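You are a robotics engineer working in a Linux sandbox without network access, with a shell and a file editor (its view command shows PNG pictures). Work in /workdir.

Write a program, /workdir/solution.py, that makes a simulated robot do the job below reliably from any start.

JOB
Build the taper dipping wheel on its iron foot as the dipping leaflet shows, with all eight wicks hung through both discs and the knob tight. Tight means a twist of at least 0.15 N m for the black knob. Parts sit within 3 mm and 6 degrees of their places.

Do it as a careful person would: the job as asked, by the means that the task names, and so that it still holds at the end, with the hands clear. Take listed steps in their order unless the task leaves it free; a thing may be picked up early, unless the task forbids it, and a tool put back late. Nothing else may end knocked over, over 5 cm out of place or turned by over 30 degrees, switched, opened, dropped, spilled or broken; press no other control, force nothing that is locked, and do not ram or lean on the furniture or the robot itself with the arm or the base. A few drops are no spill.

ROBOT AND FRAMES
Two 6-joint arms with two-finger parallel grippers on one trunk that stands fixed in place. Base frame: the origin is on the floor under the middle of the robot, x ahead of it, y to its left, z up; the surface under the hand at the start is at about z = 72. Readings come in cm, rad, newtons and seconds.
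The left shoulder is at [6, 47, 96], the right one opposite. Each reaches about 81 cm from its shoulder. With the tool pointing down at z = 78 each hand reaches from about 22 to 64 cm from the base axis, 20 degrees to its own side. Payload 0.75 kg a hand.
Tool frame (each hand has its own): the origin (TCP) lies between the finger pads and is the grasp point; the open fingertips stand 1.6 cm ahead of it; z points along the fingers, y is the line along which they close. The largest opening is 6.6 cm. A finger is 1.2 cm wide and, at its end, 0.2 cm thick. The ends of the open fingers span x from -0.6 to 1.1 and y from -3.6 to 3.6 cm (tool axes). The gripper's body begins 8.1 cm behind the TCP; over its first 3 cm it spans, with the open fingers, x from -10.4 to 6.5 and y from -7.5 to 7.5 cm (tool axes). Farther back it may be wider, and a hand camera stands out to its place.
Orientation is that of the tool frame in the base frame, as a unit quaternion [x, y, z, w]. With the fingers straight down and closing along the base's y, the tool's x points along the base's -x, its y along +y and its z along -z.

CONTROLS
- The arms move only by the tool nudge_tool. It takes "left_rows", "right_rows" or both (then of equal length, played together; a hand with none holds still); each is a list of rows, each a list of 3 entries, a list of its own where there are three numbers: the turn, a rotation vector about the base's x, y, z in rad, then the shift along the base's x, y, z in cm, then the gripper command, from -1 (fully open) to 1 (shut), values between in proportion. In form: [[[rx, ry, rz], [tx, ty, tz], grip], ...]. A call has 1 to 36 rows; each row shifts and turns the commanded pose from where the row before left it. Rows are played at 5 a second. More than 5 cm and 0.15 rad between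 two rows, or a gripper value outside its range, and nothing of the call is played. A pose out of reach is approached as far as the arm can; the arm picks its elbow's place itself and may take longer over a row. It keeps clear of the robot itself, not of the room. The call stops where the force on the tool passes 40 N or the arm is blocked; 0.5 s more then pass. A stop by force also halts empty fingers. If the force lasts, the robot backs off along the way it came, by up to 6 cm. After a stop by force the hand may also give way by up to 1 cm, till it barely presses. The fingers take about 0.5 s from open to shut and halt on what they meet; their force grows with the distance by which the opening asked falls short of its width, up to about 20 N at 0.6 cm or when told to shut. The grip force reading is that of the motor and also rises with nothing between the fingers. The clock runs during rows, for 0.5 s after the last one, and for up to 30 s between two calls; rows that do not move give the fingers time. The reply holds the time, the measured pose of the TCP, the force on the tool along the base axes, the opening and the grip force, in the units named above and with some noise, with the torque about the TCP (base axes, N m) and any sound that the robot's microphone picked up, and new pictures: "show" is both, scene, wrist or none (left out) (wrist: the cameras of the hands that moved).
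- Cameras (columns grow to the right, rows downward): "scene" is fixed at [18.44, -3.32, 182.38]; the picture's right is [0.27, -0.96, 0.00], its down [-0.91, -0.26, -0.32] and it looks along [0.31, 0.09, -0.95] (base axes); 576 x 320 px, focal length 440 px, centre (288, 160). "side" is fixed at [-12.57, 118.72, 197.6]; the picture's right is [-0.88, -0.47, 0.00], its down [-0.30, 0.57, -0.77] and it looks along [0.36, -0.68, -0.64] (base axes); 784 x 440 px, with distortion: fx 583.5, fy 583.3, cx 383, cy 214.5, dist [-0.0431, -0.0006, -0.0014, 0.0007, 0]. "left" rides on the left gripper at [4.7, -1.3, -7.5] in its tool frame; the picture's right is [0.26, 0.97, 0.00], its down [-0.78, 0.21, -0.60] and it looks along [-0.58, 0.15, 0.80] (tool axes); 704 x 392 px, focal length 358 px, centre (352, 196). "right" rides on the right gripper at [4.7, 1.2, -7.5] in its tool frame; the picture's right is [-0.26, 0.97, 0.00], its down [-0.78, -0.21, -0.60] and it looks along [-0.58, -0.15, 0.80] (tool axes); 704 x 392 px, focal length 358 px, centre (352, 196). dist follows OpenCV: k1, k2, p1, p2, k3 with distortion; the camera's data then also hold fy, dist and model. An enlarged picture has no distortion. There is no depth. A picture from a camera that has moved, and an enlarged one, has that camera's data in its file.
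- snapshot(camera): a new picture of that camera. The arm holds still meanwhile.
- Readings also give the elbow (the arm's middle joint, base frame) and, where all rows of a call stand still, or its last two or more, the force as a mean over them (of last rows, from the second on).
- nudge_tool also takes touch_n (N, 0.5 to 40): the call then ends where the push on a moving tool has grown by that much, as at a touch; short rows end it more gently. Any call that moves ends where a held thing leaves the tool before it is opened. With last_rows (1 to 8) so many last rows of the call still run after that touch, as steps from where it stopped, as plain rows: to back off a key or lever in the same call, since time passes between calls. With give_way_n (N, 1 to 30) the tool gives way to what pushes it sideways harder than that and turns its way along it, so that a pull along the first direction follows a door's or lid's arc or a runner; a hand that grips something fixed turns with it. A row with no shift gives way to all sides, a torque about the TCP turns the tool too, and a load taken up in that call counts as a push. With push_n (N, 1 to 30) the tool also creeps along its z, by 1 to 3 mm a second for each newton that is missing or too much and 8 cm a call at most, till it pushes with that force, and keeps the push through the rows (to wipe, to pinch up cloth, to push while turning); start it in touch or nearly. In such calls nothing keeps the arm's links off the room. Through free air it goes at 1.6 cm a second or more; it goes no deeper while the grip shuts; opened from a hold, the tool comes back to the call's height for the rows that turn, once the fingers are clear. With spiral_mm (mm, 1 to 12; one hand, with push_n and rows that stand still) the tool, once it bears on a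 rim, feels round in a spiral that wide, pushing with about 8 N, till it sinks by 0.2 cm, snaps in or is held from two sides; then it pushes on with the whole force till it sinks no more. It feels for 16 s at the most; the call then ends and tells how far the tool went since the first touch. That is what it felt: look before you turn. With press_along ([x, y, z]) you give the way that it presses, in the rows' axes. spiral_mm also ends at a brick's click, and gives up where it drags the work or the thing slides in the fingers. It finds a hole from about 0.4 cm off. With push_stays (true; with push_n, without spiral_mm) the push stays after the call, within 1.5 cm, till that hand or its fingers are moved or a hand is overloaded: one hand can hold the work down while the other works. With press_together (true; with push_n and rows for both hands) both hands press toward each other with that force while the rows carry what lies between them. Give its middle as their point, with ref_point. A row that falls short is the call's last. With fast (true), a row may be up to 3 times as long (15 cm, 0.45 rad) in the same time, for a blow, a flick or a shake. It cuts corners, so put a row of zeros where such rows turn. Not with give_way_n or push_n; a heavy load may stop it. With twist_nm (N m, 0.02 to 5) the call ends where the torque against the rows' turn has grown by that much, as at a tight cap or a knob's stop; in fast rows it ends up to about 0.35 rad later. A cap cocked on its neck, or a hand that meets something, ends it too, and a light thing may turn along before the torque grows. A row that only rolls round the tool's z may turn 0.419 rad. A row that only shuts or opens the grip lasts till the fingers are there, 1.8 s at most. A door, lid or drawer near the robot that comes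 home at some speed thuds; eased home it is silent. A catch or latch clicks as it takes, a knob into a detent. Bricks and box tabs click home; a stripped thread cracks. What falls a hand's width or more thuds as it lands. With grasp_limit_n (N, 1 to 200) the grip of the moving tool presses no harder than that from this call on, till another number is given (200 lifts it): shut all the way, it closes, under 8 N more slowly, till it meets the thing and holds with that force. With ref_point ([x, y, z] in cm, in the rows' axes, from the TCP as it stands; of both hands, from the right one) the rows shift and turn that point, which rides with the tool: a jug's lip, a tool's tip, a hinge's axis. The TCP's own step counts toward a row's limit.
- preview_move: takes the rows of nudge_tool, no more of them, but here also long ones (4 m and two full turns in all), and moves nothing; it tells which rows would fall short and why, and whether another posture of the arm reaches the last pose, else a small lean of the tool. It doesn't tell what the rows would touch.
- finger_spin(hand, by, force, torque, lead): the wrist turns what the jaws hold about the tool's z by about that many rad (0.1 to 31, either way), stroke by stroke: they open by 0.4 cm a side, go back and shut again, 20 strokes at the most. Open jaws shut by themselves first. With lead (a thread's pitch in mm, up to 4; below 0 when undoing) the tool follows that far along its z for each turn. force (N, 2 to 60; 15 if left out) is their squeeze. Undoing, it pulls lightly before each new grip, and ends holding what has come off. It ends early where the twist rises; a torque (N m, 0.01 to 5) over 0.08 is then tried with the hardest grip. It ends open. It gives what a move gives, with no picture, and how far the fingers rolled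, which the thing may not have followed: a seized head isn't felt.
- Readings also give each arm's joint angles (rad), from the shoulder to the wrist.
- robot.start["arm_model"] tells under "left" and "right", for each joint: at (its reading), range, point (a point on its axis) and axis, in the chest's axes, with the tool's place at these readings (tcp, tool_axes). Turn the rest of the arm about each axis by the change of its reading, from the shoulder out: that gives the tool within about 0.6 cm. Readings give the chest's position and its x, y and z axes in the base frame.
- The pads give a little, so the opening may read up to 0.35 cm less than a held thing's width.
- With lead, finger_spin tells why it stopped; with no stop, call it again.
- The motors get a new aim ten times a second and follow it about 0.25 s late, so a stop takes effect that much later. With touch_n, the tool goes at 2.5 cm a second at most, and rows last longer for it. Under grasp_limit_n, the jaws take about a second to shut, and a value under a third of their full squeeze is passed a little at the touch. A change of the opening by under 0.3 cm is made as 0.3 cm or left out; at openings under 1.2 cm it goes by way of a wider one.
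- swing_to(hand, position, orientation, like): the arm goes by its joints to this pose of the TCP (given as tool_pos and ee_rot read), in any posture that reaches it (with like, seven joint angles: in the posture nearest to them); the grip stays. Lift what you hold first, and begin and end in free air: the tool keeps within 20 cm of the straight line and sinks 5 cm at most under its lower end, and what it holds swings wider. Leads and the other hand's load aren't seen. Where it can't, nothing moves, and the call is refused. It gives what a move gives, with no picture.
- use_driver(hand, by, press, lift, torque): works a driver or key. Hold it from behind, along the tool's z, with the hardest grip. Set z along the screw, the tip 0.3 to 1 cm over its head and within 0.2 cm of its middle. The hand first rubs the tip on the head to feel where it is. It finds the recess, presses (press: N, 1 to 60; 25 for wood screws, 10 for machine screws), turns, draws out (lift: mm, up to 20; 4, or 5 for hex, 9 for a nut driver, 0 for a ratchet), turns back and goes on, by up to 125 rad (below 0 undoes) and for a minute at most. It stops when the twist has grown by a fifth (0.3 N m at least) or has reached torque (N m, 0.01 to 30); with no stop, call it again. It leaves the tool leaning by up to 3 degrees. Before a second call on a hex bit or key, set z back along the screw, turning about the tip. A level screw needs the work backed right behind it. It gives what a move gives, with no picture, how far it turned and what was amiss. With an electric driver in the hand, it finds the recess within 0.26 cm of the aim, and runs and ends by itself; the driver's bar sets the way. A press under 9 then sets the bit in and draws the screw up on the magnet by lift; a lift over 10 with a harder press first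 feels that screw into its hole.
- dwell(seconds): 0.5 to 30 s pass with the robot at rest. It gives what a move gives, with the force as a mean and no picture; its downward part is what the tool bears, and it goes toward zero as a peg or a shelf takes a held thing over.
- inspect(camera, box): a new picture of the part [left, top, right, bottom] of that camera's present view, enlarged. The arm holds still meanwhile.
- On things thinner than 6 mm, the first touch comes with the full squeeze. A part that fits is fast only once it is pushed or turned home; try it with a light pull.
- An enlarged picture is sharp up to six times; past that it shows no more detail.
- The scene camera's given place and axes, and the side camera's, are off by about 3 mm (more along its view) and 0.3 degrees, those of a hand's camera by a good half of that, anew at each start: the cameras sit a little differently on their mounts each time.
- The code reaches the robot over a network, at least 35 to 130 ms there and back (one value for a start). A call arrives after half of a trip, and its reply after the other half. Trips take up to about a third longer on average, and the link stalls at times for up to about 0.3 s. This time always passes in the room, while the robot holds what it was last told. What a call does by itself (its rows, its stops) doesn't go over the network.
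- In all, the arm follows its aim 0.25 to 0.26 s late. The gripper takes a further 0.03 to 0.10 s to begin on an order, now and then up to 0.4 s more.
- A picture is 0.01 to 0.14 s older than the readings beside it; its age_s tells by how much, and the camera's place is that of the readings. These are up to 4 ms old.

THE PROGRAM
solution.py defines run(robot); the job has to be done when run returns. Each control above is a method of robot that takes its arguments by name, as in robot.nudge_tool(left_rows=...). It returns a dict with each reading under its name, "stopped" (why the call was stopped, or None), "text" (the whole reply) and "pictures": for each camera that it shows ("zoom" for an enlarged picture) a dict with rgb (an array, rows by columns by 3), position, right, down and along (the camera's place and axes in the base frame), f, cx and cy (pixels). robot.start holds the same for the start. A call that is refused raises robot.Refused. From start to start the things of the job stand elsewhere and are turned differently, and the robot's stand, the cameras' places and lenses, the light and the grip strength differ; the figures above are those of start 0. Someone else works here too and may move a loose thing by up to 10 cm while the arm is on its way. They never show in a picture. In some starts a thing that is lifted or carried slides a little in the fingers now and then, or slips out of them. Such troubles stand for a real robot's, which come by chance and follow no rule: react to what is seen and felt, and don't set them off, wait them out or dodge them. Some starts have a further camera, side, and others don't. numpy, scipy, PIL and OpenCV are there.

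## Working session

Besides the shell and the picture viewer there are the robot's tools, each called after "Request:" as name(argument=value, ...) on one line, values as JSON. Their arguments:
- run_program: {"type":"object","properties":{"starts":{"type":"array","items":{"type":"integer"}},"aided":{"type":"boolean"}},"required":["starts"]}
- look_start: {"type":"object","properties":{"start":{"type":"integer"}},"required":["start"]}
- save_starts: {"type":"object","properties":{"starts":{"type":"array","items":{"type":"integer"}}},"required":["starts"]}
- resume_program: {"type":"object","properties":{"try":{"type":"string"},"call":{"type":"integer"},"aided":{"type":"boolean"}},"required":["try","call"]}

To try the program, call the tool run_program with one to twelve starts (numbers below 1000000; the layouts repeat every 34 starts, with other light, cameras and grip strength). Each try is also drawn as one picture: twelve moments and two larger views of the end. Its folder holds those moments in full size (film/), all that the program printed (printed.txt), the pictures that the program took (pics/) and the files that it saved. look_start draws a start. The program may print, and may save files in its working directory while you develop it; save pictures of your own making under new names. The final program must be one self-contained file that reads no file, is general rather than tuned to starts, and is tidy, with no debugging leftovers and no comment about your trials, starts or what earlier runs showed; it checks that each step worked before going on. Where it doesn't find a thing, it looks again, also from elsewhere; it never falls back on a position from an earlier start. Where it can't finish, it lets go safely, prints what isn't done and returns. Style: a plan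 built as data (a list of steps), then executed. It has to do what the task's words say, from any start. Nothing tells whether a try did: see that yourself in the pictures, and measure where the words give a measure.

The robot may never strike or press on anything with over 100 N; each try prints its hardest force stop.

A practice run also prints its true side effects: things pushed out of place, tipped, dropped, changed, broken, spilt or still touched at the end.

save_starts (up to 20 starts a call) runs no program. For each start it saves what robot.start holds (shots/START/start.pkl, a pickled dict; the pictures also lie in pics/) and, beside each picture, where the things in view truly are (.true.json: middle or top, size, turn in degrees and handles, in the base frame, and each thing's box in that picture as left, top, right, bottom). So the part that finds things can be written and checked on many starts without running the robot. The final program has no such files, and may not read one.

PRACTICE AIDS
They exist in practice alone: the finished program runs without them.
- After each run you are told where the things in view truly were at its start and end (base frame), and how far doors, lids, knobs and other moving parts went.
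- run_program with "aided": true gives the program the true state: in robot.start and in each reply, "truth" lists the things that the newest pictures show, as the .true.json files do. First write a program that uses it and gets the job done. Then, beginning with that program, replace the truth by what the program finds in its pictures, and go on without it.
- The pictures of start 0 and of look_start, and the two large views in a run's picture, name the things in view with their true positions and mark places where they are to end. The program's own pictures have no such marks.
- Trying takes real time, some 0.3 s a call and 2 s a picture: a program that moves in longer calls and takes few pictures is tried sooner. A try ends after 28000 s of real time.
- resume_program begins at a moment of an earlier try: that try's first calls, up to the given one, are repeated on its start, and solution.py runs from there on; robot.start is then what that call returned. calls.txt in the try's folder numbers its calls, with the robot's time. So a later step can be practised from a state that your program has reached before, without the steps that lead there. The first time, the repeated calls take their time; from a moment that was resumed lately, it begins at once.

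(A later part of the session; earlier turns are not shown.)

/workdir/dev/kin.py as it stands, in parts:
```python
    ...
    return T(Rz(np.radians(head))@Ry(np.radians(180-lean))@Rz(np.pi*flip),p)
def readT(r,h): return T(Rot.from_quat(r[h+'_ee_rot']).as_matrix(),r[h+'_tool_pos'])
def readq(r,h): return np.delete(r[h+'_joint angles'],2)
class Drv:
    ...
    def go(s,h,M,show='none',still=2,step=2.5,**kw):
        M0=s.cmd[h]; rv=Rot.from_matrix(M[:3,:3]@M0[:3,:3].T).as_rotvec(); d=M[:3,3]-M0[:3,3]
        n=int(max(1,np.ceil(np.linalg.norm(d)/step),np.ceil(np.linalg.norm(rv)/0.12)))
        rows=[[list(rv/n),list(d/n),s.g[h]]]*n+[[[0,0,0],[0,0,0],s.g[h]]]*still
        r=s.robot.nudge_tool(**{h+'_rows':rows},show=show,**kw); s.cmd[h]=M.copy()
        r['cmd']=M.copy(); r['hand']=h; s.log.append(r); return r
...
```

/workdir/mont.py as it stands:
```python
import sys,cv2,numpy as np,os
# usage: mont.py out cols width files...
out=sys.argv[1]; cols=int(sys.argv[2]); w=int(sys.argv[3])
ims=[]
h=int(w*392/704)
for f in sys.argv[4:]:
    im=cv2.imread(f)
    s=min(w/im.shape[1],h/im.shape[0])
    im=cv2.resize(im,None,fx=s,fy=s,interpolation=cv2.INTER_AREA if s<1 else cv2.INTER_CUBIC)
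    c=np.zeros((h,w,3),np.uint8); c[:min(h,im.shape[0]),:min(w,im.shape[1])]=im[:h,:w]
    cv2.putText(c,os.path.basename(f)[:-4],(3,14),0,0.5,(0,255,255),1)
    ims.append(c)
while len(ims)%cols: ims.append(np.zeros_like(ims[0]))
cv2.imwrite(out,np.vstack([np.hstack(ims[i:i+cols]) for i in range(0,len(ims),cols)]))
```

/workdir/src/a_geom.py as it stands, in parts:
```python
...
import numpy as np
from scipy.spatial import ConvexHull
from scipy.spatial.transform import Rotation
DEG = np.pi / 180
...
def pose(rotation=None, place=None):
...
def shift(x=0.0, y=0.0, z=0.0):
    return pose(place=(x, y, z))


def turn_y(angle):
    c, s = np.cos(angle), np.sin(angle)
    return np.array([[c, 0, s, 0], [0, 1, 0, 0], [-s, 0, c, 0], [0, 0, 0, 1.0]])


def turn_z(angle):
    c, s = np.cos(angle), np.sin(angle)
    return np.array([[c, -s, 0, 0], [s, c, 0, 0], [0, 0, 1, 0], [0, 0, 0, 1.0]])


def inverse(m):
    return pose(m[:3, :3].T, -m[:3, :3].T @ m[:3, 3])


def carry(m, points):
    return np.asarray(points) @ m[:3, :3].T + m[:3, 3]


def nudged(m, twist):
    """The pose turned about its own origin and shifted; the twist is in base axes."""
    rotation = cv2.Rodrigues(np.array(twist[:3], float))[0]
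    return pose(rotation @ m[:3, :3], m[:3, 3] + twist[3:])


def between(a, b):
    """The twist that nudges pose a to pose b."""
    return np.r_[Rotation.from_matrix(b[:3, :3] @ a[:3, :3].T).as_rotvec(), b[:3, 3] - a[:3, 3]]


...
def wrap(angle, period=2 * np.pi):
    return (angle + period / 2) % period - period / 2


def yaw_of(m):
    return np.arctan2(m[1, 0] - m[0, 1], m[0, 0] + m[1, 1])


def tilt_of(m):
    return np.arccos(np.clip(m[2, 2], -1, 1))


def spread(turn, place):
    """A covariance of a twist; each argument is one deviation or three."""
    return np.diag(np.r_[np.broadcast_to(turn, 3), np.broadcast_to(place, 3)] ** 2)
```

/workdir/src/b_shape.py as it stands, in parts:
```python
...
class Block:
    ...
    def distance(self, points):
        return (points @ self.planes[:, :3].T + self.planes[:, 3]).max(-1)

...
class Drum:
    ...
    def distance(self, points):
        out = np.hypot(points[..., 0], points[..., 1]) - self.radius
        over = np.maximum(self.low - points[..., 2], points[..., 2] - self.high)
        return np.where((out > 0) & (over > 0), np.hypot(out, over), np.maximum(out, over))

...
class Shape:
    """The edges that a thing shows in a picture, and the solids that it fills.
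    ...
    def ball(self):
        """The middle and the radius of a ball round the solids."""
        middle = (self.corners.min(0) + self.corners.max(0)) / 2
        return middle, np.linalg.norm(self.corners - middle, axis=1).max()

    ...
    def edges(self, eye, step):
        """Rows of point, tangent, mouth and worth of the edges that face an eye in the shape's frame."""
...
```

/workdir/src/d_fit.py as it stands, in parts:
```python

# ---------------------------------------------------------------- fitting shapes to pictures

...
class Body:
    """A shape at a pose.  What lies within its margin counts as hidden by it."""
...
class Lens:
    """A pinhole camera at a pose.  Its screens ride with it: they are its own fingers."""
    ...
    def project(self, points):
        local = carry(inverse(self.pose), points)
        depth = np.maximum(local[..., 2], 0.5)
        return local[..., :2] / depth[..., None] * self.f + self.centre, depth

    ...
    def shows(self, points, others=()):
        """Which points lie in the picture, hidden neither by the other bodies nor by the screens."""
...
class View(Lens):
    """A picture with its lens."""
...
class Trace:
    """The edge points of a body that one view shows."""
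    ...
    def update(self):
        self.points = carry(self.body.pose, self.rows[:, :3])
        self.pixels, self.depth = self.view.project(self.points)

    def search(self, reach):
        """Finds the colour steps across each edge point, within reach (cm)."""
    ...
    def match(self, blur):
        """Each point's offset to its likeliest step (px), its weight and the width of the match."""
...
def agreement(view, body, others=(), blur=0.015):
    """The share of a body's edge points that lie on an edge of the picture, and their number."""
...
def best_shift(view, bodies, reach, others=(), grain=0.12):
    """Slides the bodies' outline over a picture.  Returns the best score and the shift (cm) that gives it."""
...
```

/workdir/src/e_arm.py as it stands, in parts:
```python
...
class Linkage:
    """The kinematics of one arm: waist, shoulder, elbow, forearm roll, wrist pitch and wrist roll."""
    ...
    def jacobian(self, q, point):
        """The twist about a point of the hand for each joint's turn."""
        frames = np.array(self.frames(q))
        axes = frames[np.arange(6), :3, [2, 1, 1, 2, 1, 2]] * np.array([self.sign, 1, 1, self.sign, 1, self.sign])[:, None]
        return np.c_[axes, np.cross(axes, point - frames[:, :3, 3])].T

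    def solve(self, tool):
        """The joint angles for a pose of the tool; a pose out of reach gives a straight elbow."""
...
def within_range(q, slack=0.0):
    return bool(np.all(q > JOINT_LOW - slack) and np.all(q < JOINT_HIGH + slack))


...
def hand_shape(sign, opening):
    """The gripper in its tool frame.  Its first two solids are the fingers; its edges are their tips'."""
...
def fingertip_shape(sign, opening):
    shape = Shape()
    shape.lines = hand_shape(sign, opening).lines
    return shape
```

```bash
cd /workdir && sed -i 's/^from scipy.spatial import ConvexHull$/from scipy.linalg import block_diag\nfrom scipy.spatial import ConvexHull/' src/a_geom.py && cat >> src/a_geom.py <<'EOF'


def both(m):
    """Carries a twist from a pose's own axes to the base axes."""
    return np.kron(np.eye(2), m[:3, :3])


def raised(m, height):
    return shift(z=height) @ m
EOF
cat > src/f_belief.py <<'EOF'


# ---------------------------------------------------------------- what is believed

class Trouble(Exception):
    """A step did not go as it should."""


class Belief:
    """One joint covariance of the errors of arms and cameras and of the parts' poses."""

    def __init__(self):
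        self.cov, self.members = np.zeros((0, 0)), []

    def enrol(self, member, cov):
        member.slot = slice(len(self.cov), len(self.cov) + len(cov))
        self.cov = block_diag(self.cov, cov)
        self.members.append(member)

    def reset(self, member, cov):
        self.cov[member.slot] = self.cov[:, member.slot] = 0
        self.loosen(member, cov)

    def loosen(self, member, cov):
        self.cov[member.slot, member.slot] += cov

    def rows(self, links):
        rows = np.zeros((6, len(self.cov)))
        for member, block in links:
            rows[:, member.slot] = block
        return rows

    def learn(self, rows, prior, twists, left):
        """Takes in a fit that found these twists and narrowed their covariance from `prior` to `left`."""
        gain = np.linalg.solve(prior, rows @ self.cov).T
        self.cov -= gain @ (prior - left) @ gain.T
        self.cov = (self.cov + self.cov.T) / 2
        change = gain @ twists
        for member in self.members:
            member.correct(change[member.slot])


class Part(Body):
    """A thing of the job.  Its pose is None till it is found; in a hand it rides on the tool."""

    def __init__(self, name, kind):
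        super().__init__(kind.shape, None)
        self.name, self.kind = name, kind
        self.holder = self.grip = None
        self.fitted = False

    def links(self):
        return [(self, both(self.pose))] + (self.holder.links(self.pose[:3, 3]) if self.holder else [])

    def correct(self, twist):
        step = nudged(np.eye(4), twist)
        if self.holder:
            self.grip = self.grip @ step
            self.follow()
        elif self.pose is not None:
            self.pose = self.pose @ step

    def follow(self):
        self.pose = self.holder.tool @ self.grip


class Eye:
    """A camera, fixed or on a hand, with the error of its mount."""

    def __init__(self, name, picture, hand=None):
        self.name, self.hand, self.error = name, hand, np.zeros(6)
        self.f, self.centre, self.size = picture["f"], (picture["cx"], picture["cy"]), picture["rgb"].shape[1::-1]
        self.mount = inverse(self.carrier()) @ self.given(picture)

    @staticmethod
    def given(picture):
        u, _, v = np.linalg.svd(np.array([picture["right"], picture["down"], picture["along"]]).T)
        return pose(u @ v, picture["position"])

    def carrier(self):
        return self.hand.reading if self.hand else np.eye(4)

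    def correct(self, change):
        self.error += change

    def links(self, lens):
        if self.hand:
            return [(self, both(self.hand.tool))] + self.hand.links(lens.eye)
        return [(self, np.eye(6))]

    def placed(self, mount, tool=None):
        """The camera's true pose and its screens."""
        mount = nudged(mount, self.error)
        if not self.hand:
            return mount, []
        fingers = Shape(*self.hand.shape(self.hand.opening if tool is None else OPEN).solids[:2])
        return (self.hand.tool if tool is None else tool) @ mount, [Body(fingers, inverse(mount), 0.12)]

    def lens(self, tool=None):
        camera_pose, screens = self.placed(self.mount, tool)
        return Lens(camera_pose, self.f, self.centre, self.size, screens)

    def view(self, picture):
        return View(picture, *self.placed(inverse(self.carrier()) @ self.given(picture)))

    def looking(self, point, distance, elevation, azimuth):
        """The tool's pose at which the camera, level, sees a point between the open fingers."""
        along = np.array([np.cos(elevation) * np.cos(azimuth), np.cos(elevation) * np.sin(azimuth), -np.sin(elevation)])
        right = np.array([-np.sin(azimuth), np.cos(azimuth), 0])
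        camera = pose(np.array([right, np.cross(along, right), along]).T, point - distance * along)
        return nudged(camera, np.r_[0.12 * right, 0, 0, 0]) @ inverse(self.mount)
EOF
cat > src/g_hand.py <<'EOF'


# ---------------------------------------------------------------- driving an arm

JITTER = spread(0.003, 0.07)
STIFFNESS = np.array([200.0, 200.0, 200.0, 30.0, 60.0, 20.0])
FOREARM_SHAPE = Shape(box((-2.6, 2.6), (-3.4, 3.4), (-3, FOREARM + 2)))
UPPER_ARM_SHAPE = Shape(box((-3, 7), (-4, 4), (-3, 33)))


class Drive:
    """Makes rows for joint angles.  It learns each joint's dead band and sag and leads the joint by them."""

    def __init__(self, linkage, q):
        self.linkage = linkage
        self.terms = 1e-3 * np.array([3.0, 1.0, 8.5, 3.5, 3.0, 3.5, 19.0, 22.0, 10.0, 3.0])
        self.cov = np.diag(np.r_[np.zeros(6), 1e-3 * np.array([0.8, 2, 1.5, 1, 1, 1, 3, 4, 3, 2])] ** 2)
        self.restart(q)

    def restart(self, q):
        self.sense = np.zeros(6)
        self.command = self.linkage.tool(q - self.lags(q) @ self.terms)
        self.cov[:6] = self.cov[:, :6] = 0
        self.cov[:6, :6] = spread(0.012, 0.5)

    def lags(self, q):
        """How far each joint rests from its aim, for each of the terms."""
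        weight = self.linkage.weight(q)
        rows = np.c_[np.diag(-self.sense), np.zeros((6, 4))]
        rows[1, 6] = -self.sense[1] * abs(weight[0])
        rows[[1, 2, 4], [7, 8, 9]] = weight
        return rows

    def rows(self, q, path, grips, force=np.zeros(3)):
        rows, self.sense = [], np.zeros(6)
        for goal, grip in zip(path, grips):
            twist = np.zeros(6)
            if np.any(goal != q):
                self.sense = np.clip(self.sense + (goal - q) / 0.0015, -1, 1)
                spring = self.linkage.jacobian(goal, self.command[:3, 3])[3:].T @ force / 100 / STIFFNESS
                aim = self.linkage.tool(goal - self.lags(goal) @ self.terms + spring)
                twist = between(self.command, aim)
                twist /= max(1, np.linalg.norm(twist[:3]) / 0.148, np.linalg.norm(twist[3:]) / 4.9)
                self.command, q = nudged(self.command, twist), goal
            rows.append([twist[:3].tolist(), twist[3:].tolist(), float(grip)])
        return rows

    def learn(self, q, goal):
        """Takes in where a move through free air has ended."""
        if np.abs(q - goal).max() > 0.25:
            return self.restart(q)
        back = np.linalg.pinv(self.linkage.jacobian(goal, self.command[:3, 3]))
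        own = block_diag(self.command[:3, :3], np.eye(3))
        rows = np.c_[back @ own, self.lags(goal)]
        noise = back @ JITTER @ back.T + np.diag((0.001 + 0.012 * (1 - np.abs(self.sense))) ** 2)
        self.cov += np.diag(np.r_[np.full(3, 4e-4), np.full(3, 0.02), np.full(10, 2e-4)] ** 2)
        gain = np.linalg.solve(rows @ self.cov @ rows.T + noise, rows @ self.cov).T
        change = gain @ (q - goal)
        self.cov -= gain @ rows @ self.cov
        self.command = nudged(self.command, own @ change[:6])
        self.terms += change[6:]


class Hand:
    """An arm with its gripper.  Its errors are joint offsets, flex under its weight and a shift of its base."""

    PRIOR = np.diag(np.r_[DEG * np.array([0.8, 0.7, 0.7, 2.5, 2.0, 2.5, 0.4, 0.4, 0.3]), 0.3, 0.2, 0.25] ** 2)

    def __init__(self, side, reply):
        self.side, self.linkage = side, Linkage(side)
        self.errors, self.load, self.grip = np.zeros(12), None, -1.0
        self.read(reply)
        self.drive = Drive(self.linkage, self.q)
        self.eye = Eye(side, reply["pictures"][side], self)

    def read(self, reply):
        self.reading = pose(Rotation.from_quat(reply[self.side + "_ee_rot"]).as_matrix(), reply[self.side + "_tool_pos"])
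        self.q = self.linkage.solve(self.reading)
        roll = reply[self.side + "_joint angles"][4]
        if abs(wrap(self.q[3] - roll)) > np.pi / 2:
            self.q[3:] = wrap(self.q[3] + np.pi), -self.q[4], wrap(self.q[5] + np.pi)
        self.opening = reply[self.side + "_gripper_width"]
        self.force = np.array(reply[self.side + "_wrist_force"])
        self.correct(np.zeros(12))

    def correct(self, change):
        self.errors += change
        self.tool = self.tool_at(self.q)
        if self.load:
            self.load.follow()

    def bias(self, q):
        return np.c_[np.eye(6), np.eye(6)[:, [1, 2, 4]] * self.linkage.weight(q)]

    def tool_at(self, q):
        return shift(*self.errors[9:]) @ self.linkage.tool(q + self.bias(q) @ self.errors[:9])

    def aim(self, tool):
        """The joint readings at which the tool truly has this pose."""
        q = self.linkage.solve(shift(*-self.errors[9:]) @ tool)
        return q - self.bias(q - self.errors[:6]) @ self.errors[:9]

    def links(self, point):
        return [(self, np.c_[self.linkage.jacobian(self.q, point) @ self.bias(self.q), np.eye(6)[:, 3:]])]

    def shape(self, opening):
        return hand_shape(self.linkage.sign, round(float(opening), 1))

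    def bodies(self, q=None, opening=None):
        """The gripper, the forearm and the upper arm."""
        q = self.q if q is None else q
        frames = self.linkage.frames(q)
        return [Body(self.shape(self.opening if opening is None else opening), self.tool_at(q), 0.2),
                Body(FOREARM_SHAPE, frames[2], 0.5), Body(UPPER_ARM_SHAPE, frames[1], 0.5)]

    def line(self, goal, start=None):
        """Joint angles along the straight way to a pose."""
        start = self.tool if start is None else start
        twist = between(start, goal)
        count = int(max(np.linalg.norm(twist[:3]) / 0.1, np.linalg.norm(twist[3:]) / 1.5)) + 1
        return [self.aim(nudged(start, twist * k / count)) for k in range(1, count + 1)]

    def paced(self, way, pace):
        """One set of joint angles for each row along a way, eased in and out."""
        way = np.array([self.q] + list(way))
        tools = [self.linkage.tool(q) for q in way]
        twists = np.array([between(a, b) for a, b in zip(tools, tools[1:])])
        lengths = np.max([np.linalg.norm(twists[:, :3], axis=1) / 0.125, np.linalg.norm(twists[:, 3:], axis=1) / 3.6,
                          np.abs(np.diff(way, axis=0)).max(1) / 0.18], axis=0) / pace + 1e-9
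        for count in itertools.count(1):
            speeds = np.minimum(np.minimum(np.arange(count) + 1, count - np.arange(count)) / 3, 1)
            if speeds.sum() >= lengths.sum():
                break
        marks = np.cumsum(speeds) * lengths.sum() / speeds.sum()
        return np.array([np.interp(marks, np.r_[0, np.cumsum(lengths)], joint) for joint in way.T]).T


def strain(q):
    """How awkward a posture is: near a straight elbow, a straight wrist or a joint's end."""
    near = np.maximum(1 - np.minimum(q - JOINT_LOW, JOINT_HIGH - q) / [0.3, 0.1, 0.5, 0.8, 0.35, 0.4], 0)
    return near @ near + 0.12 * q[3] ** 2 + 0.03 * q[5] ** 2
EOF
cat > src/h_shop.py <<'EOF'


# ---------------------------------------------------------------- moving and looking

VIEW_NOISE = spread(0.1 * DEG, 0.045)
SEEN = 0.5
BUMPS = [(0, 0), (0.08, 0), (0.16, 0), (0.16, 0.2), (0.26, 0), (0.3, 0.35), (0.4, 0.1), (0.5, 0.6), (0.7, 0.8)]


class Shop:
    """The robot at its bench: it moves the hands clear of things and measures where things are."""

    def __init__(self, robot, parts):
        self.robot, self.parts, self.belief = robot, parts, Belief()
        self.left, self.right = self.hands = [Hand(side, robot.start) for side in ("left", "right")]
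        self.scene = Eye("scene", robot.start["pictures"]["scene"])
        self.fences, self.table = [], TABLE
        for hand in self.hands:
            self.belief.enrol(hand, Hand.PRIOR)
            self.belief.enrol(hand.eye, spread(0.15 * DEG, 0.18))
        self.belief.enrol(self.scene, spread(0.35 * DEG, (0.35, 0.35, 0.6)))
        for part in parts:
            self.belief.enrol(part, spread(0.1, 1.0))

    def call(self, control, **arguments):
        reply = getattr(self.robot, control)(**arguments)
        for hand in self.hands:
            if hand.side + "_tool_pos" in reply:
                hand.read(reply)
        return reply

    def other(self, hand):
        return self.left if hand is self.right else self.right

    def known(self, *left_out):
        return [part for part in self.parts if part.pose is not None and part not in left_out]

    def play(self, hand, path, grips=None, free=True, force=np.zeros(3), **options):
        """Plays one row for each set of joint angles.  Returns why it stopped, or None."""
        grips = [hand.grip] * len(path) if grips is None else grips
        hand.grip = grips[-1]
        rows = hand.drive.rows(hand.q, path, grips, force)
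        for first in range(0, len(rows), 36):
            stopped = self.call("nudge_tool", **{hand.side + "_rows": rows[first:first + 36]}, **options)["stopped"]
            if stopped:
                hand.drive.restart(hand.q)
                return stopped
        if free and hand.drive.sense.any():
            hand.drive.learn(hand.q, path[-1])
        return None

    def move(self, hand, way, pace=1.0, opening=None):
        """Moves through free air; the jaws go to the opening as it sets out."""
        if opening is not None:
            hand.grip = grip_for(opening)
        path = hand.paced(way, pace)
        stopped = self.play(hand, list(path) + [path[-1]])
        if stopped:
            raise Trouble(f"the {hand.side} hand was stopped: {stopped}")

    def jaws(self, hand, opening, rows=2):
        self.play(hand, [hand.q] * rows, [grip_for(opening)] * rows)

    def settle(self, hand, goal, point, tolerance=0.07, tries=6):
        """Brings the tool to a pose, till a point that rides with it is off by less than the tolerance."""
        local = carry(inverse(goal), point)
        for attempt in range(tries + 1):
            miss = carry(hand.tool, local) - point
            if attempt == tries or (np.hypot(*miss[:2]) < tolerance and abs(miss[2]) < 2 * tolerance
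                                    and np.linalg.norm(between(hand.tool, goal)[:3]) < 0.8 * DEG):
                return np.hypot(*miss[:2])
            self.move(hand, hand.line(goal), 0.5)

    def clearance(self, hand, q, opening, ignore=(), load=None, floor=None, arms=True):
        """How much room a posture leaves.  More is asked of what lies farther from the fingertips."""
        gripper, forearm, _ = hand.bodies(q, opening)
        movers = [gripper, forearm] + ([Body(load[0].shape, gripper.pose @ load[1])] if load else [])
        obstacles = [(b, 0.0) for b in self.known(hand.load, *ignore) + self.fences]
        if arms:
            obstacles += [(b, 2.0) for b in self.other(hand).bodies()]
        tip, least = carry(gripper.pose, PINCH), 5.0

        def asked(points):
            return np.minimum(0.1 + 0.05 * np.linalg.norm(points - tip, axis=1), 1.2)

        for mover in movers:
            skin = carry(mover.pose, mover.shape.skin)
            margin = asked(skin)
            least = min(least, (skin[:, 2] - (self.table + MAT if floor is None else floor) - margin).min())
            for obstacle, extra in obstacles:
                reach = obstacle.shape.ball[1] + extra + least + 1.2
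                if np.linalg.norm(mover.middle - obstacle.middle) > mover.shape.ball[1] + reach:
                    continue
                near = np.linalg.norm(skin - obstacle.middle, axis=1) < reach + 2
                if near.any():
                    theirs = carry(obstacle.pose, obstacle.shape.skin)
                    gaps = np.r_[obstacle.shape.distance(carry(inverse(obstacle.pose), skin[near])) - margin[near],
                                 mover.shape.distance(carry(inverse(mover.pose), theirs)) - asked(theirs)]
                    least = min(least, gaps.min() - extra)
            if least < -1:
                break
        return least

    def route(self, hand, goal, opening):
        """A way in joint space to a posture, arched as far as needed to clear things; None without one."""
        load = (hand.load, hand.load.grip) if hand.load else None
        ends = [min(self.clearance(hand, q, opening, load=load), 1.5) - 0.15 for q in (hand.q, goal)]
        count = int(np.abs(goal - hand.q) @ [30, 30, 20, 5, 10, 4]) + 8
        along = np.linspace(0, 1, count + 1)[1:, None]
        for rise, fold in BUMPS:
            arch = np.sin(np.pi / 2 * np.minimum(np.minimum(along, 1 - along) / 0.3, 1))
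            travel = np.clip((along - 0.1) / 0.8, 0, 1) if rise else along
            way = hand.q + travel * (goal - hand.q) + arch * [0, -rise, fold, 0, rise - fold, 0]
            way[:, 2] = np.minimum(way[:, 2], np.maximum(JOINT_HIGH[2], max(hand.q[2], goal[2])))
            way[:, 4] = np.clip(way[:, 4], min(JOINT_LOW[4], hand.q[4]), JOINT_HIGH[4] + 0.05)
            places = np.array([hand.tool_at(q)[:3, 3] for q in way])
            wanted = np.minimum(1.5, np.minimum(
                ends[0] + 0.15 * np.linalg.norm(places - hand.tool[:3, 3], axis=1),
                ends[1] + 0.15 * np.linalg.norm(places - places[-1], axis=1)))
            order = np.argsort(np.arange(count) % 4, kind="stable")
            if all(self.clearance(hand, way[k], opening, load=load) >= wanted[k] for k in order):
                return way
        return None

    def travel(self, hand, goal, opening=None):
        """Takes a hand to a posture; the other one gives way if it has to."""
        width = hand.opening if opening is None else max(opening, hand.opening)
        way = self.route(hand, goal, width)
        if way is None:
            self.park(self.other(hand))
            way = self.route(hand, goal, width)
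        if way is None:
            raise Trouble(f"there is no clear way for the {hand.side} hand")
        self.move(hand, way, 0.8 if hand.load else 1.0, opening)

    def park(self, hand):
        sign = hand.linkage.sign
        rest = hand.aim(shift(36, -36 * sign, self.table + 32) @ turn_z(0.35 * sign) @ turn_y(np.pi - 0.3))
        way = self.route(hand, rest, hand.opening)
        if way is None:
            raise Trouble(f"the {hand.side} hand has no clear way back")
        self.move(hand, way)

    def blockers(self, eye):
        return self.known() + [b for hand in self.hands if hand is not eye.hand for b in hand.bodies()]

    def vantage(self, hand, point, bodies, distance=24, elevations=(30, 40, 55), others=None, avoid=()):
        """A clear posture from which a hand's camera sees the bodies well, unlike the azimuths to avoid."""
        others = self.blockers(hand.eye) if others is None else others
        bearing = np.arctan2(*(point - hand.linkage.base)[1::-1])
        options = []
        for turn, (rank, elevation), far in itertools.product(
                DEG * np.arange(-75, 76, 15), enumerate(elevations), (0, 5)):
            tool = hand.eye.looking(point, distance + far, elevation * DEG, bearing + turn)
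            q = hand.aim(tool)
            if within_range(q):
                repeat = sum(max(0, 1 - abs(wrap(bearing + turn - a)) / (50 * DEG)) for a in avoid)
                options.append((strain(q) + 0.15 * rank + 0.06 * far + 0.1 * turn ** 2 + 2 * repeat, q, tool))
        best, least = None, np.inf
        for cost, q, tool in sorted(options, key=lambda option: option[0]):
            if cost >= least:
                break
            lens = hand.eye.lens(tool)
            bare = Lens(lens.pose, lens.f, lens.centre + 5000, lens.size + 10000)
            for body in bodies:
                whole = bare.edges(body, [b for b in bodies if b is not body], 8)[:, 7].sum()
                cost += 3 * (1 - lens.edges(body, others, 8)[:, 7].sum() / max(whole, 1)) / len(bodies)
            gripper = hand.bodies(q, OPEN)[0]
            skin = carry(gripper.pose, gripper.shape.skin)
            if cost < least and self.clearance(hand, q, OPEN, arms=False) > 1.0 and all(
                    b.shape.distance(carry(inverse(b.pose), skin)).min() > 4.5
                    for b in others if not isinstance(b, Part)):
                best, least = q, cost
        return best

    def picture(self, eye, points=None, border=1.0):
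        """A view of the camera, enlarged round the points."""
        if points is not None:
            lens = eye.lens()
            pixels, depth = lens.project(points)
            half = np.ptp(pixels, axis=0) / 2 + border * lens.f / np.median(depth)
            half = lens.size / 2 * max((2 * half / lens.size).max(), 1 / 5.8)
            if half[0] < 0.45 * lens.size[0]:
                middle = np.clip((pixels.min(0) + pixels.max(0)) / 2, half, lens.size - half)
                corners = [int(v) for v in np.r_[middle - half, middle + half]]
                return eye.view(self.call("inspect", camera=eye.name, box=corners)["pictures"]["zoom"])
        return eye.view(self.call("snapshot", camera=eye.name)["pictures"][eye.name])

    def doubts(self, eye, view, parts):
        """The rows that tie a view and parts to the belief, and the joint covariance of their twists."""
        rows = np.vstack([self.belief.rows(eye.links(view))] + [self.belief.rows(p.links()) for p in parts])
        noise = [VIEW_NOISE]
        for part in parts:
            sight = part.middle - view.eye
            noise.append(spread(0.1 * DEG, 0.012) + block_diag(
                np.zeros((3, 3)), np.outer(sight, sight) * (0.005 / part.kind.girth) ** 2))
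        return rows, rows @ self.belief.cov @ rows.T + block_diag(*noise)

    def study(self, eye, view, parts, reach=0.4):
        """Fits the parts to a view and learns from those that it shows.  Returns these."""
        others = self.blockers(eye)
        parts = [p for p in parts if p.pose is not None and view.edges(p, others)[:, 7].sum() > 12]
        while parts:
            things = [view] + parts
            centre = [thing.pose for thing in things]
            rows, prior = self.doubts(eye, view, parts)
            if reach > 0.4:
                view.pose = shift(*-best_shift(view, parts, reach, others)[1]) @ view.pose
            left = fit(view, parts, prior, min(reach, 0.6), others, centre)
            shares = [agreement(view, part, others)[0] for part in parts]
            twists = np.concatenate([between(a, b.pose) for a, b in zip(centre, things)])
            for thing, start in zip(things, centre):
                thing.pose = start
            surprise = twists @ np.linalg.solve(prior, twists)
            if min(shares) > SEEN and surprise < 40 + 10 * len(parts):
                self.belief.learn(rows, prior, twists, left)
                view.pose = nudged(view.pose, twists[:6])
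                break
            parts.pop(int(np.argmin(shares)))
        return parts

    def look(self, eye, parts, points=None, reach=0.4):
        if points is None:
            points = np.vstack([carry(p.pose, p.shape.corners) for p in parts])
        return self.study(eye, self.picture(eye, points, 0.6 + reach), parts, reach)

    def gauge_fingers(self, hand, view):
        """Finds how the camera sits on its hand from the fingertips in its picture."""
        tips = Body(fingertip_shape(hand.linkage.sign, round(hand.opening, 2)), hand.tool)
        rows = np.vstack([self.belief.rows([(hand.eye, both(hand.tool))]), self.belief.rows([])])
        prior = rows @ self.belief.cov @ rows.T + block_diag(spread(1e-3, 0.01), spread(0.003, 0.03))
        centre, screens, view.screens = [view.pose, tips.pose], view.screens, []
        view.pose = shift(*-best_shift(view, [tips], 0.6, grain=0.04)[1]) @ view.pose
        left = fit(view, [tips], prior, 0.2, centre=centre)
        good = agreement(view, tips)[0] > 0.7
        if good:
            self.belief.learn(rows, prior, np.r_[between(centre[0], view.pose), between(centre[1], tips.pose)], left)
        view.pose, view.screens = centre[0], screens
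        return good


def grip_for(opening):
    return float(np.clip(1 - 2 * opening / OPEN, -1, 1))
EOF
```

```text
(no output)
```

```bash
cd /workdir && python3 mont.py /tmp/m.png 4 480 $(for s in 0 1 2 3 4 5 6 7 8 9 10 11 12 13 14 15 16 17 18 19; do echo shots/$s/pics/000_scene.png; done); ls shots/0/pics; ls runs/005_start4/pics | head -100 | tr '\n' ' '
```

```text
000_left.json
000_left.png
000_left.true.json
000_right.json
000_right.png
000_right.true.json
000_scene.json
000_scene.png
000_scene.true.json
000_side.json
000_side.png
000_side.true.json
000_left.json 000_left.png 000_right.json 000_right.png 000_scene.json 000_scene.png 000_side.json 000_side.png 001_right.json 001_right.png 002_right.json 002_right.png 003_right.json 003_right.png 005_right.json 005_right.png 006_right.json 006_right.png 007_right.json 007_right.png 009_right.json 009_right.png 010_right.json 010_right.png 011_right.json 011_right.png 013_right.json 013_right.png 014_right.json 014_right.png 015_right.json 015_right.png 017_right.json 017_right.png 018_right.json 018_right.png 019_right.json 019_right.png 021_right.json 021_right.png 022_right.json 022_right.png 023_right.json 023_right.png 025_right.json 025_right.png 026_right.json 026_right.png 027_right.json 027_right.png 029_right.json 029_right.png 030_right.json 030_right.png 031_right.json 031_right.png 032_right.json 032_right.png 037_left.json 037_left.png 038_left.json 038_left.png 039_left.json 039_left.png 041_left.json 041_left.png 042_left.json 042_left.png 043_left.json 043_left.png 045_left.json 045_left.png 046_left.json 046_left.png 047_left.json 047_left.png 049_left.json 049_left.png 050_left.json 050_left.png 051_left.json 051_left.png 053_left.json 053_left.png 054_left.json 054_left.png 
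```

View /tmp/m.png

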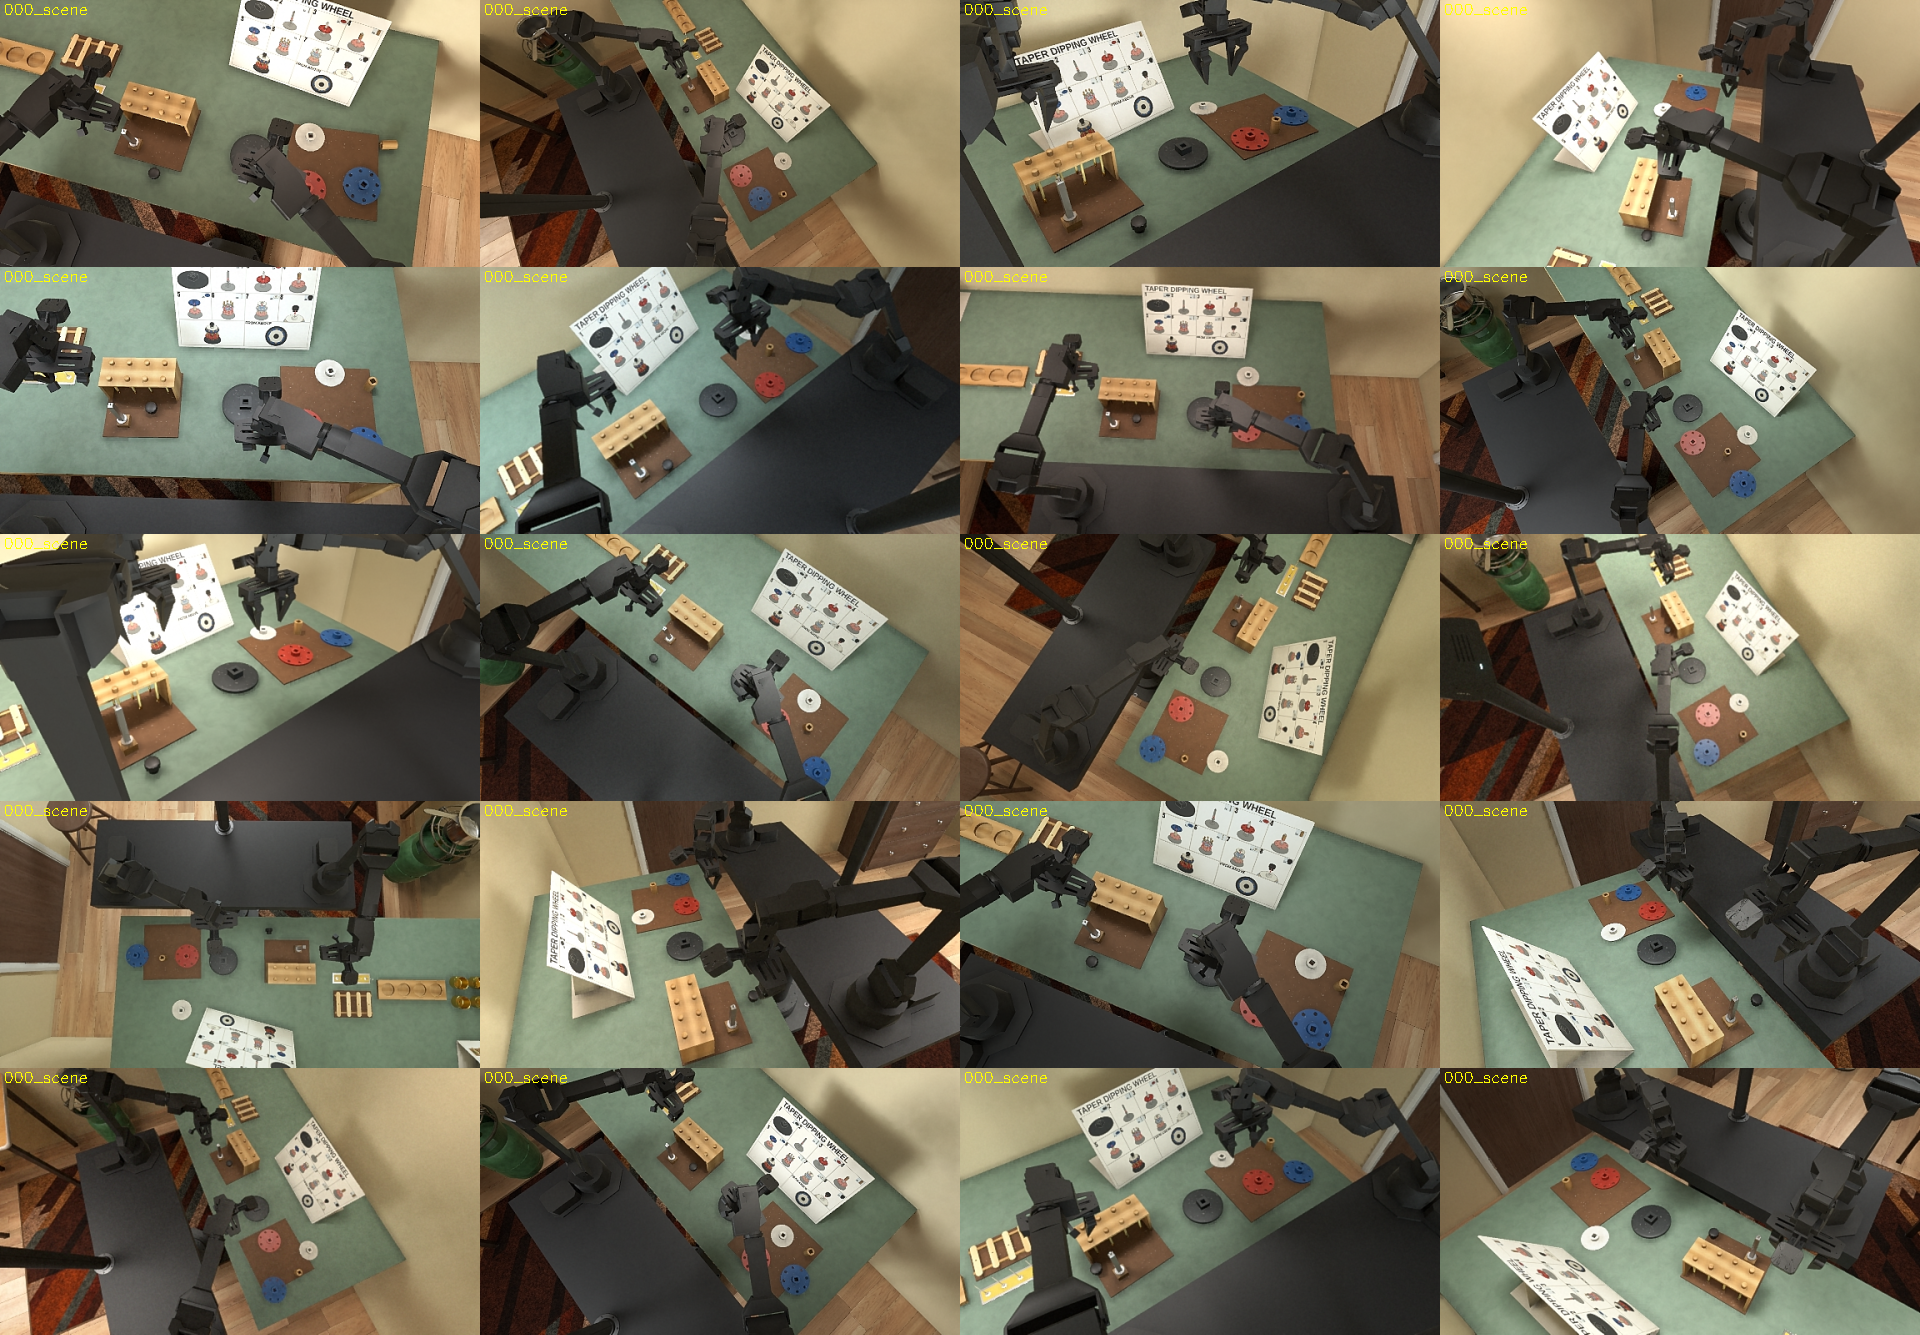

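```bash
cd /workdir && df -h . | tail -1 && du -sh runs && ls runs/006_start8/pics | head -12 && cat runs/006_start8/pics/002_zoom.json; head -5 runs/006_start8/calls.txt
cat > src/i_kinds.py <<'EOF'


# ---------------------------------------------------------------- kinds of things

@dataclass(frozen=True, eq=False)
class Kind:
    """A shape, the radius that tells its scale in a picture, and where it is gripped."""
    shape: Shape
    girth: float
    width: float = 0.0
    ledge: float = 0.0
    square: bool = False


KINDS = {
    "foot": Kind(FOOT, 7.0, square=True),
    "rack": Kind(RACK, 4.0),
    "post": Kind(POST, 5.0, 1.4, 9.8, square=True),
    "red disc": Kind(RED, 5.6, 3.0, 0.85, square=True),
    "sleeve": Kind(SLEEVE, 1.4, 2.8, 2.0, square=True),
    "blue disc": Kind(BLUE, 5.6, 3.0, 0.9, square=True),
    "wick": Kind(WICK, 1.5, 1.48, WICK_SHANK + 0.25),
    "white keeper": Kind(WHITE, 4.6, 3.0, 0.55, square=True),
    "knob": Kind(KNOB, 1.4, 3.3, 1.55),
}


def new_parts():
    return [Part(name, kind) for name, kind in KINDS.items() for _ in range(8 if name == "wick" else 1)]
EOF
cat > build.py <<'EOF'
"""build.py [dev MAIN.py | final]"""
import sys,glob
src=''.join(open(f).read() for f in sorted(glob.glob('/workdir/src/*.py')))
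if sys.argv[1]=='dev':
    src+='\n\n'+open('/workdir/dev/hooks.py').read()
    for f in sys.argv[2:]: src+='\n\n'+open(f).read()
    src+='\n\nrun=logged(run)\n'
open('/workdir/solution.py','w').write(src)
compile(src,'solution.py','exec'); print(len(src.splitlines()),'lines')
EOF
cat > dev/hooks.py <<'EOF'
# ---- DEV HOOKS
import pickle,time,os,sys,traceback
np.set_printoptions(precision=2,suppress=True,linewidth=200)
LOG=dict(calls=[],notes=[],states=[]); TRUTH={}; DEV=dict(shop=None,n=0,draw=True)
TN={'square post':'post','red guide disc':'red disc','blue wick disc':'blue disc','wooden sleeve':'sleeve','white keeper disc':'white keeper','weighted wick':'wick','black knob':'knob','iron foot':'foot','wick rack board':'rack'}
def _strip(r):
    r=dict(r); r['pictures']={k:{a:b for a,b in v.items() if a!='rgb'} for k,v in r.get('pictures',{}).items()}; return r
def _truth(r):
    if r.get('truth'):
        T={}
        for t in r['truth']:
            if t['name'] in TN: T.setdefault(TN[t['name']],[]).append(t)
        TRUTH.clear(); TRUTH.update(T)
def say(*a): print('[%d %.0fs]'%(DEV['n'],DEV.get('t',0)),*a,flush=True)
class Spy:
    def __init__(s,robot): s.robot=robot; s.start=robot.start; s.Refused=robot.Refused; LOG['start']=_strip(robot.start); _truth(robot.start)
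    def __getattr__(s,name):
        def f(**kw):
            r=getattr(s.robot,name)(**kw); DEV['n']+=1; DEV['t']=r.get('t',DEV.get('t',0)); _truth(r)
            LOG['calls'].append((name,kw,_strip(r)))
            if r.get('stopped'): say('STOPPED',r['stopped'])
            if 'sound' in r['text'] or 'thud' in r['text'] or 'click' in r['text']: say('SOUND',[l for l in r['text'].splitlines() if 'sound' in l or 'thud' in l or 'click' in l])
            return r
        return f
def truth_err(p):
    if p.name not in TRUTH or p.pose is None: return None
    m=p.middle if p.name!='rack' else carry(p.pose,[0,0,5.42])
    if p.name in('wick','knob'): m=carry(p.pose,[0,0,{'wick':5.25,'knob':1.5}[p.name]])
    t=min(TRUTH[p.name],key=lambda t:np.linalg.norm(m-t['centre']))
    return 'err %s yaw %.1f tilt %.1f/%s'%((m-t['centre']).round(2),wrap(yaw_of(p.pose)/DEG-t['yaw'],90),tilt_of(p.pose)/DEG,t.get('tilt'))
def overlay(view,bodies,others):
    im=np.clip(view.rgb,0,255).astype(np.uint8)[...,::-1].copy()
    for b in bodies:
        t=Trace(view,b,others)
        if len(t.rows)<4: continue
        t.search(0.05); w=t.match(0.015)[1]
        for (u,v),ww in zip(t.pixels,w): cv2.circle(im,(int(u*16),int(v*16)),10,(0,255,0) if ww>.3 else (255,0,255),-1,cv2.LINE_AA,4)
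    return im
def dump_state(shop):
    d=dict(n=DEV['n'],cov=shop.belief.cov.copy(),table=shop.table,scene=shop.scene.error.copy(),hands=[],parts=[])
    for h in shop.hands: d['hands'].append(dict(errors=h.errors.copy(),eye=h.eye.error.copy(),mount=h.eye.mount,grip=h.grip,q=h.q.copy(),reading=h.reading.copy(),opening=h.opening,load=shop.parts.index(h.load) if h.load else None,drive={k:np.copy(v) for k,v in vars(h.drive).items() if k!='linkage'}))
    for p in shop.parts: d['parts'].append({k:(np.copy(v) if isinstance(v,np.ndarray) else v) for k,v in vars(p).items() if k not in('shape','kind','holder','slot')})
    return d
def load_state(shop,d,readings=False):
    shop.belief.cov=d['cov'].copy(); shop.table=d['table']; shop.scene.error=d['scene'].copy()
    for p,e in zip(shop.parts,d['parts']): vars(p).update(e); p.holder=None
    for h,e in zip(shop.hands,d['hands']):
        h.errors=e['errors'].copy(); h.eye.error=e['eye'].copy(); h.eye.mount=e['mount']; h.grip=e['grip']; vars(h.drive).update({k:np.copy(v) for k,v in e['drive'].items()})
        h.load=shop.parts[e['load']] if e['load'] is not None else None
        if h.load: h.load.holder=h
        if readings: h.q=e['q'].copy(); h.reading=e['reading'].copy(); h.opening=e['opening']
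        h.correct(np.zeros(12))
_init=Shop.__init__
def _i(s,*a,**k): _init(s,*a,**k); DEV['shop']=s
Shop.__init__=_i
_study=Shop.study
def _s(s,eye,view,parts,*a,**k):
    parts=list(parts); before={p:p.pose.copy() for p in parts if p.pose is not None}
    LOG['notes'].append(dict(kind='study',n=DEV['n'],eye=eye.name,parts=[s.parts.index(p) for p in parts],args=(a,k),state=dump_state(s)))
    t=time.process_time(); got=_study(s,eye,view,parts,*a,**k); others=s.blockers(eye)
    say('study',eye.name,'%.1fs'%(time.process_time()-t))
    for p in before:
        sh,n=agreement(view,p,others,.03); d=between(before[p],p.pose)
        if n>12 or p in got: print('      %-12s %s share %.2f n %3d moved %s %.1fdeg  %s'%(p.name,'ok ' if p in got else 'NO ',sh,n,d[3:].round(2),np.linalg.norm(d[:3])/DEG,truth_err(p) or ''))
    if DEV['draw']:
        DEV['k']=DEV.get('k',0)+1
        cv2.imwrite('v%04d_%03d.jpg'%(DEV['n'],DEV['k']),overlay(view,list(before),others),[1,85])
    return got
Shop.study=_s
def logged(run):
    def f(robot):
        try: run(Spy(robot))
        except Exception: traceback.print_exc(file=sys.stdout)
        finally:
            say('cpu %.0f'%time.process_time())
            pickle.dump(LOG,open('log.pkl','wb'))
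    return f
EOF
cat > dev/x_survey.py <<'EOF'
def run(robot):
    shop=Shop(robot,new_parts())
    shop.fences=[Body(Shape(box((-30,19),(-70,70),(0,88))),np.eye(4))]
    for hand in shop.hands:
        say(hand.side,shop.gauge_fingers(hand,hand.eye.view(robot.start['pictures'][hand.side])),hand.eye.error)
    shop.park(shop.left)
    for hand,spots in((shop.right,[(45,-28),(62,-25),(47,-2)]),(shop.left,[(47,30),(34,30),(47,6)])):
        for s in spots:
            P=np.r_[s,72.]
            q=shop.vantage(hand,P,[],42,(62,52))
            if q is None: say('none',s); continue
            shop.travel(hand,q)
            say(hand.side,s,'miss mm',10*(hand.tool[:3,3]-hand.tool_at(q)[:3,3]),hand.drive.terms*1e3)
            v=shop.picture(hand.eye)
            LOG['notes'].append(dict(kind='survey',n=DEV['n'],eye=hand.side,state=dump_state(shop)))
        shop.park(hand)
    hand=shop.right; rng=np.random.default_rng(0)
    for k in range(6):
        goal=shift(*(rng.uniform(-3,3,3)+[44,-12,95]))@turn_z(.6)@turn_y(np.pi-.6)
        shop.travel(hand,hand.aim(goal)); P=goal[:3,3]; n=DEV['n']
        say('first',10*(hand.tool[:3,3]-P))
        for i in range(4):
            shop.move(hand,hand.line(goal),.5); say('   ',10*(hand.tool[:3,3]-P),between(goal,hand.tool)[:3]/DEG)
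EOF
python3 build.py dev dev/x_survey.py
```

```text
/dev/vda        252G  1.8G   80G   3% /
310M	runs
000_left.json
000_left.png
000_right.json
000_right.png
000_scene.json
000_scene.png
000_side.json
000_side.png
002_right.json
002_right.png
004_zoom.json
004_zoom.png
1 2.4 s nudge_tool
2 5.3 s nudge_tool
3 5.4 s inspect
4 7.2 s nudge_tool
5 7.3 s inspect
1291 linescat: runs/006_start8/pics/002_zoom.json: No such file or directory
```

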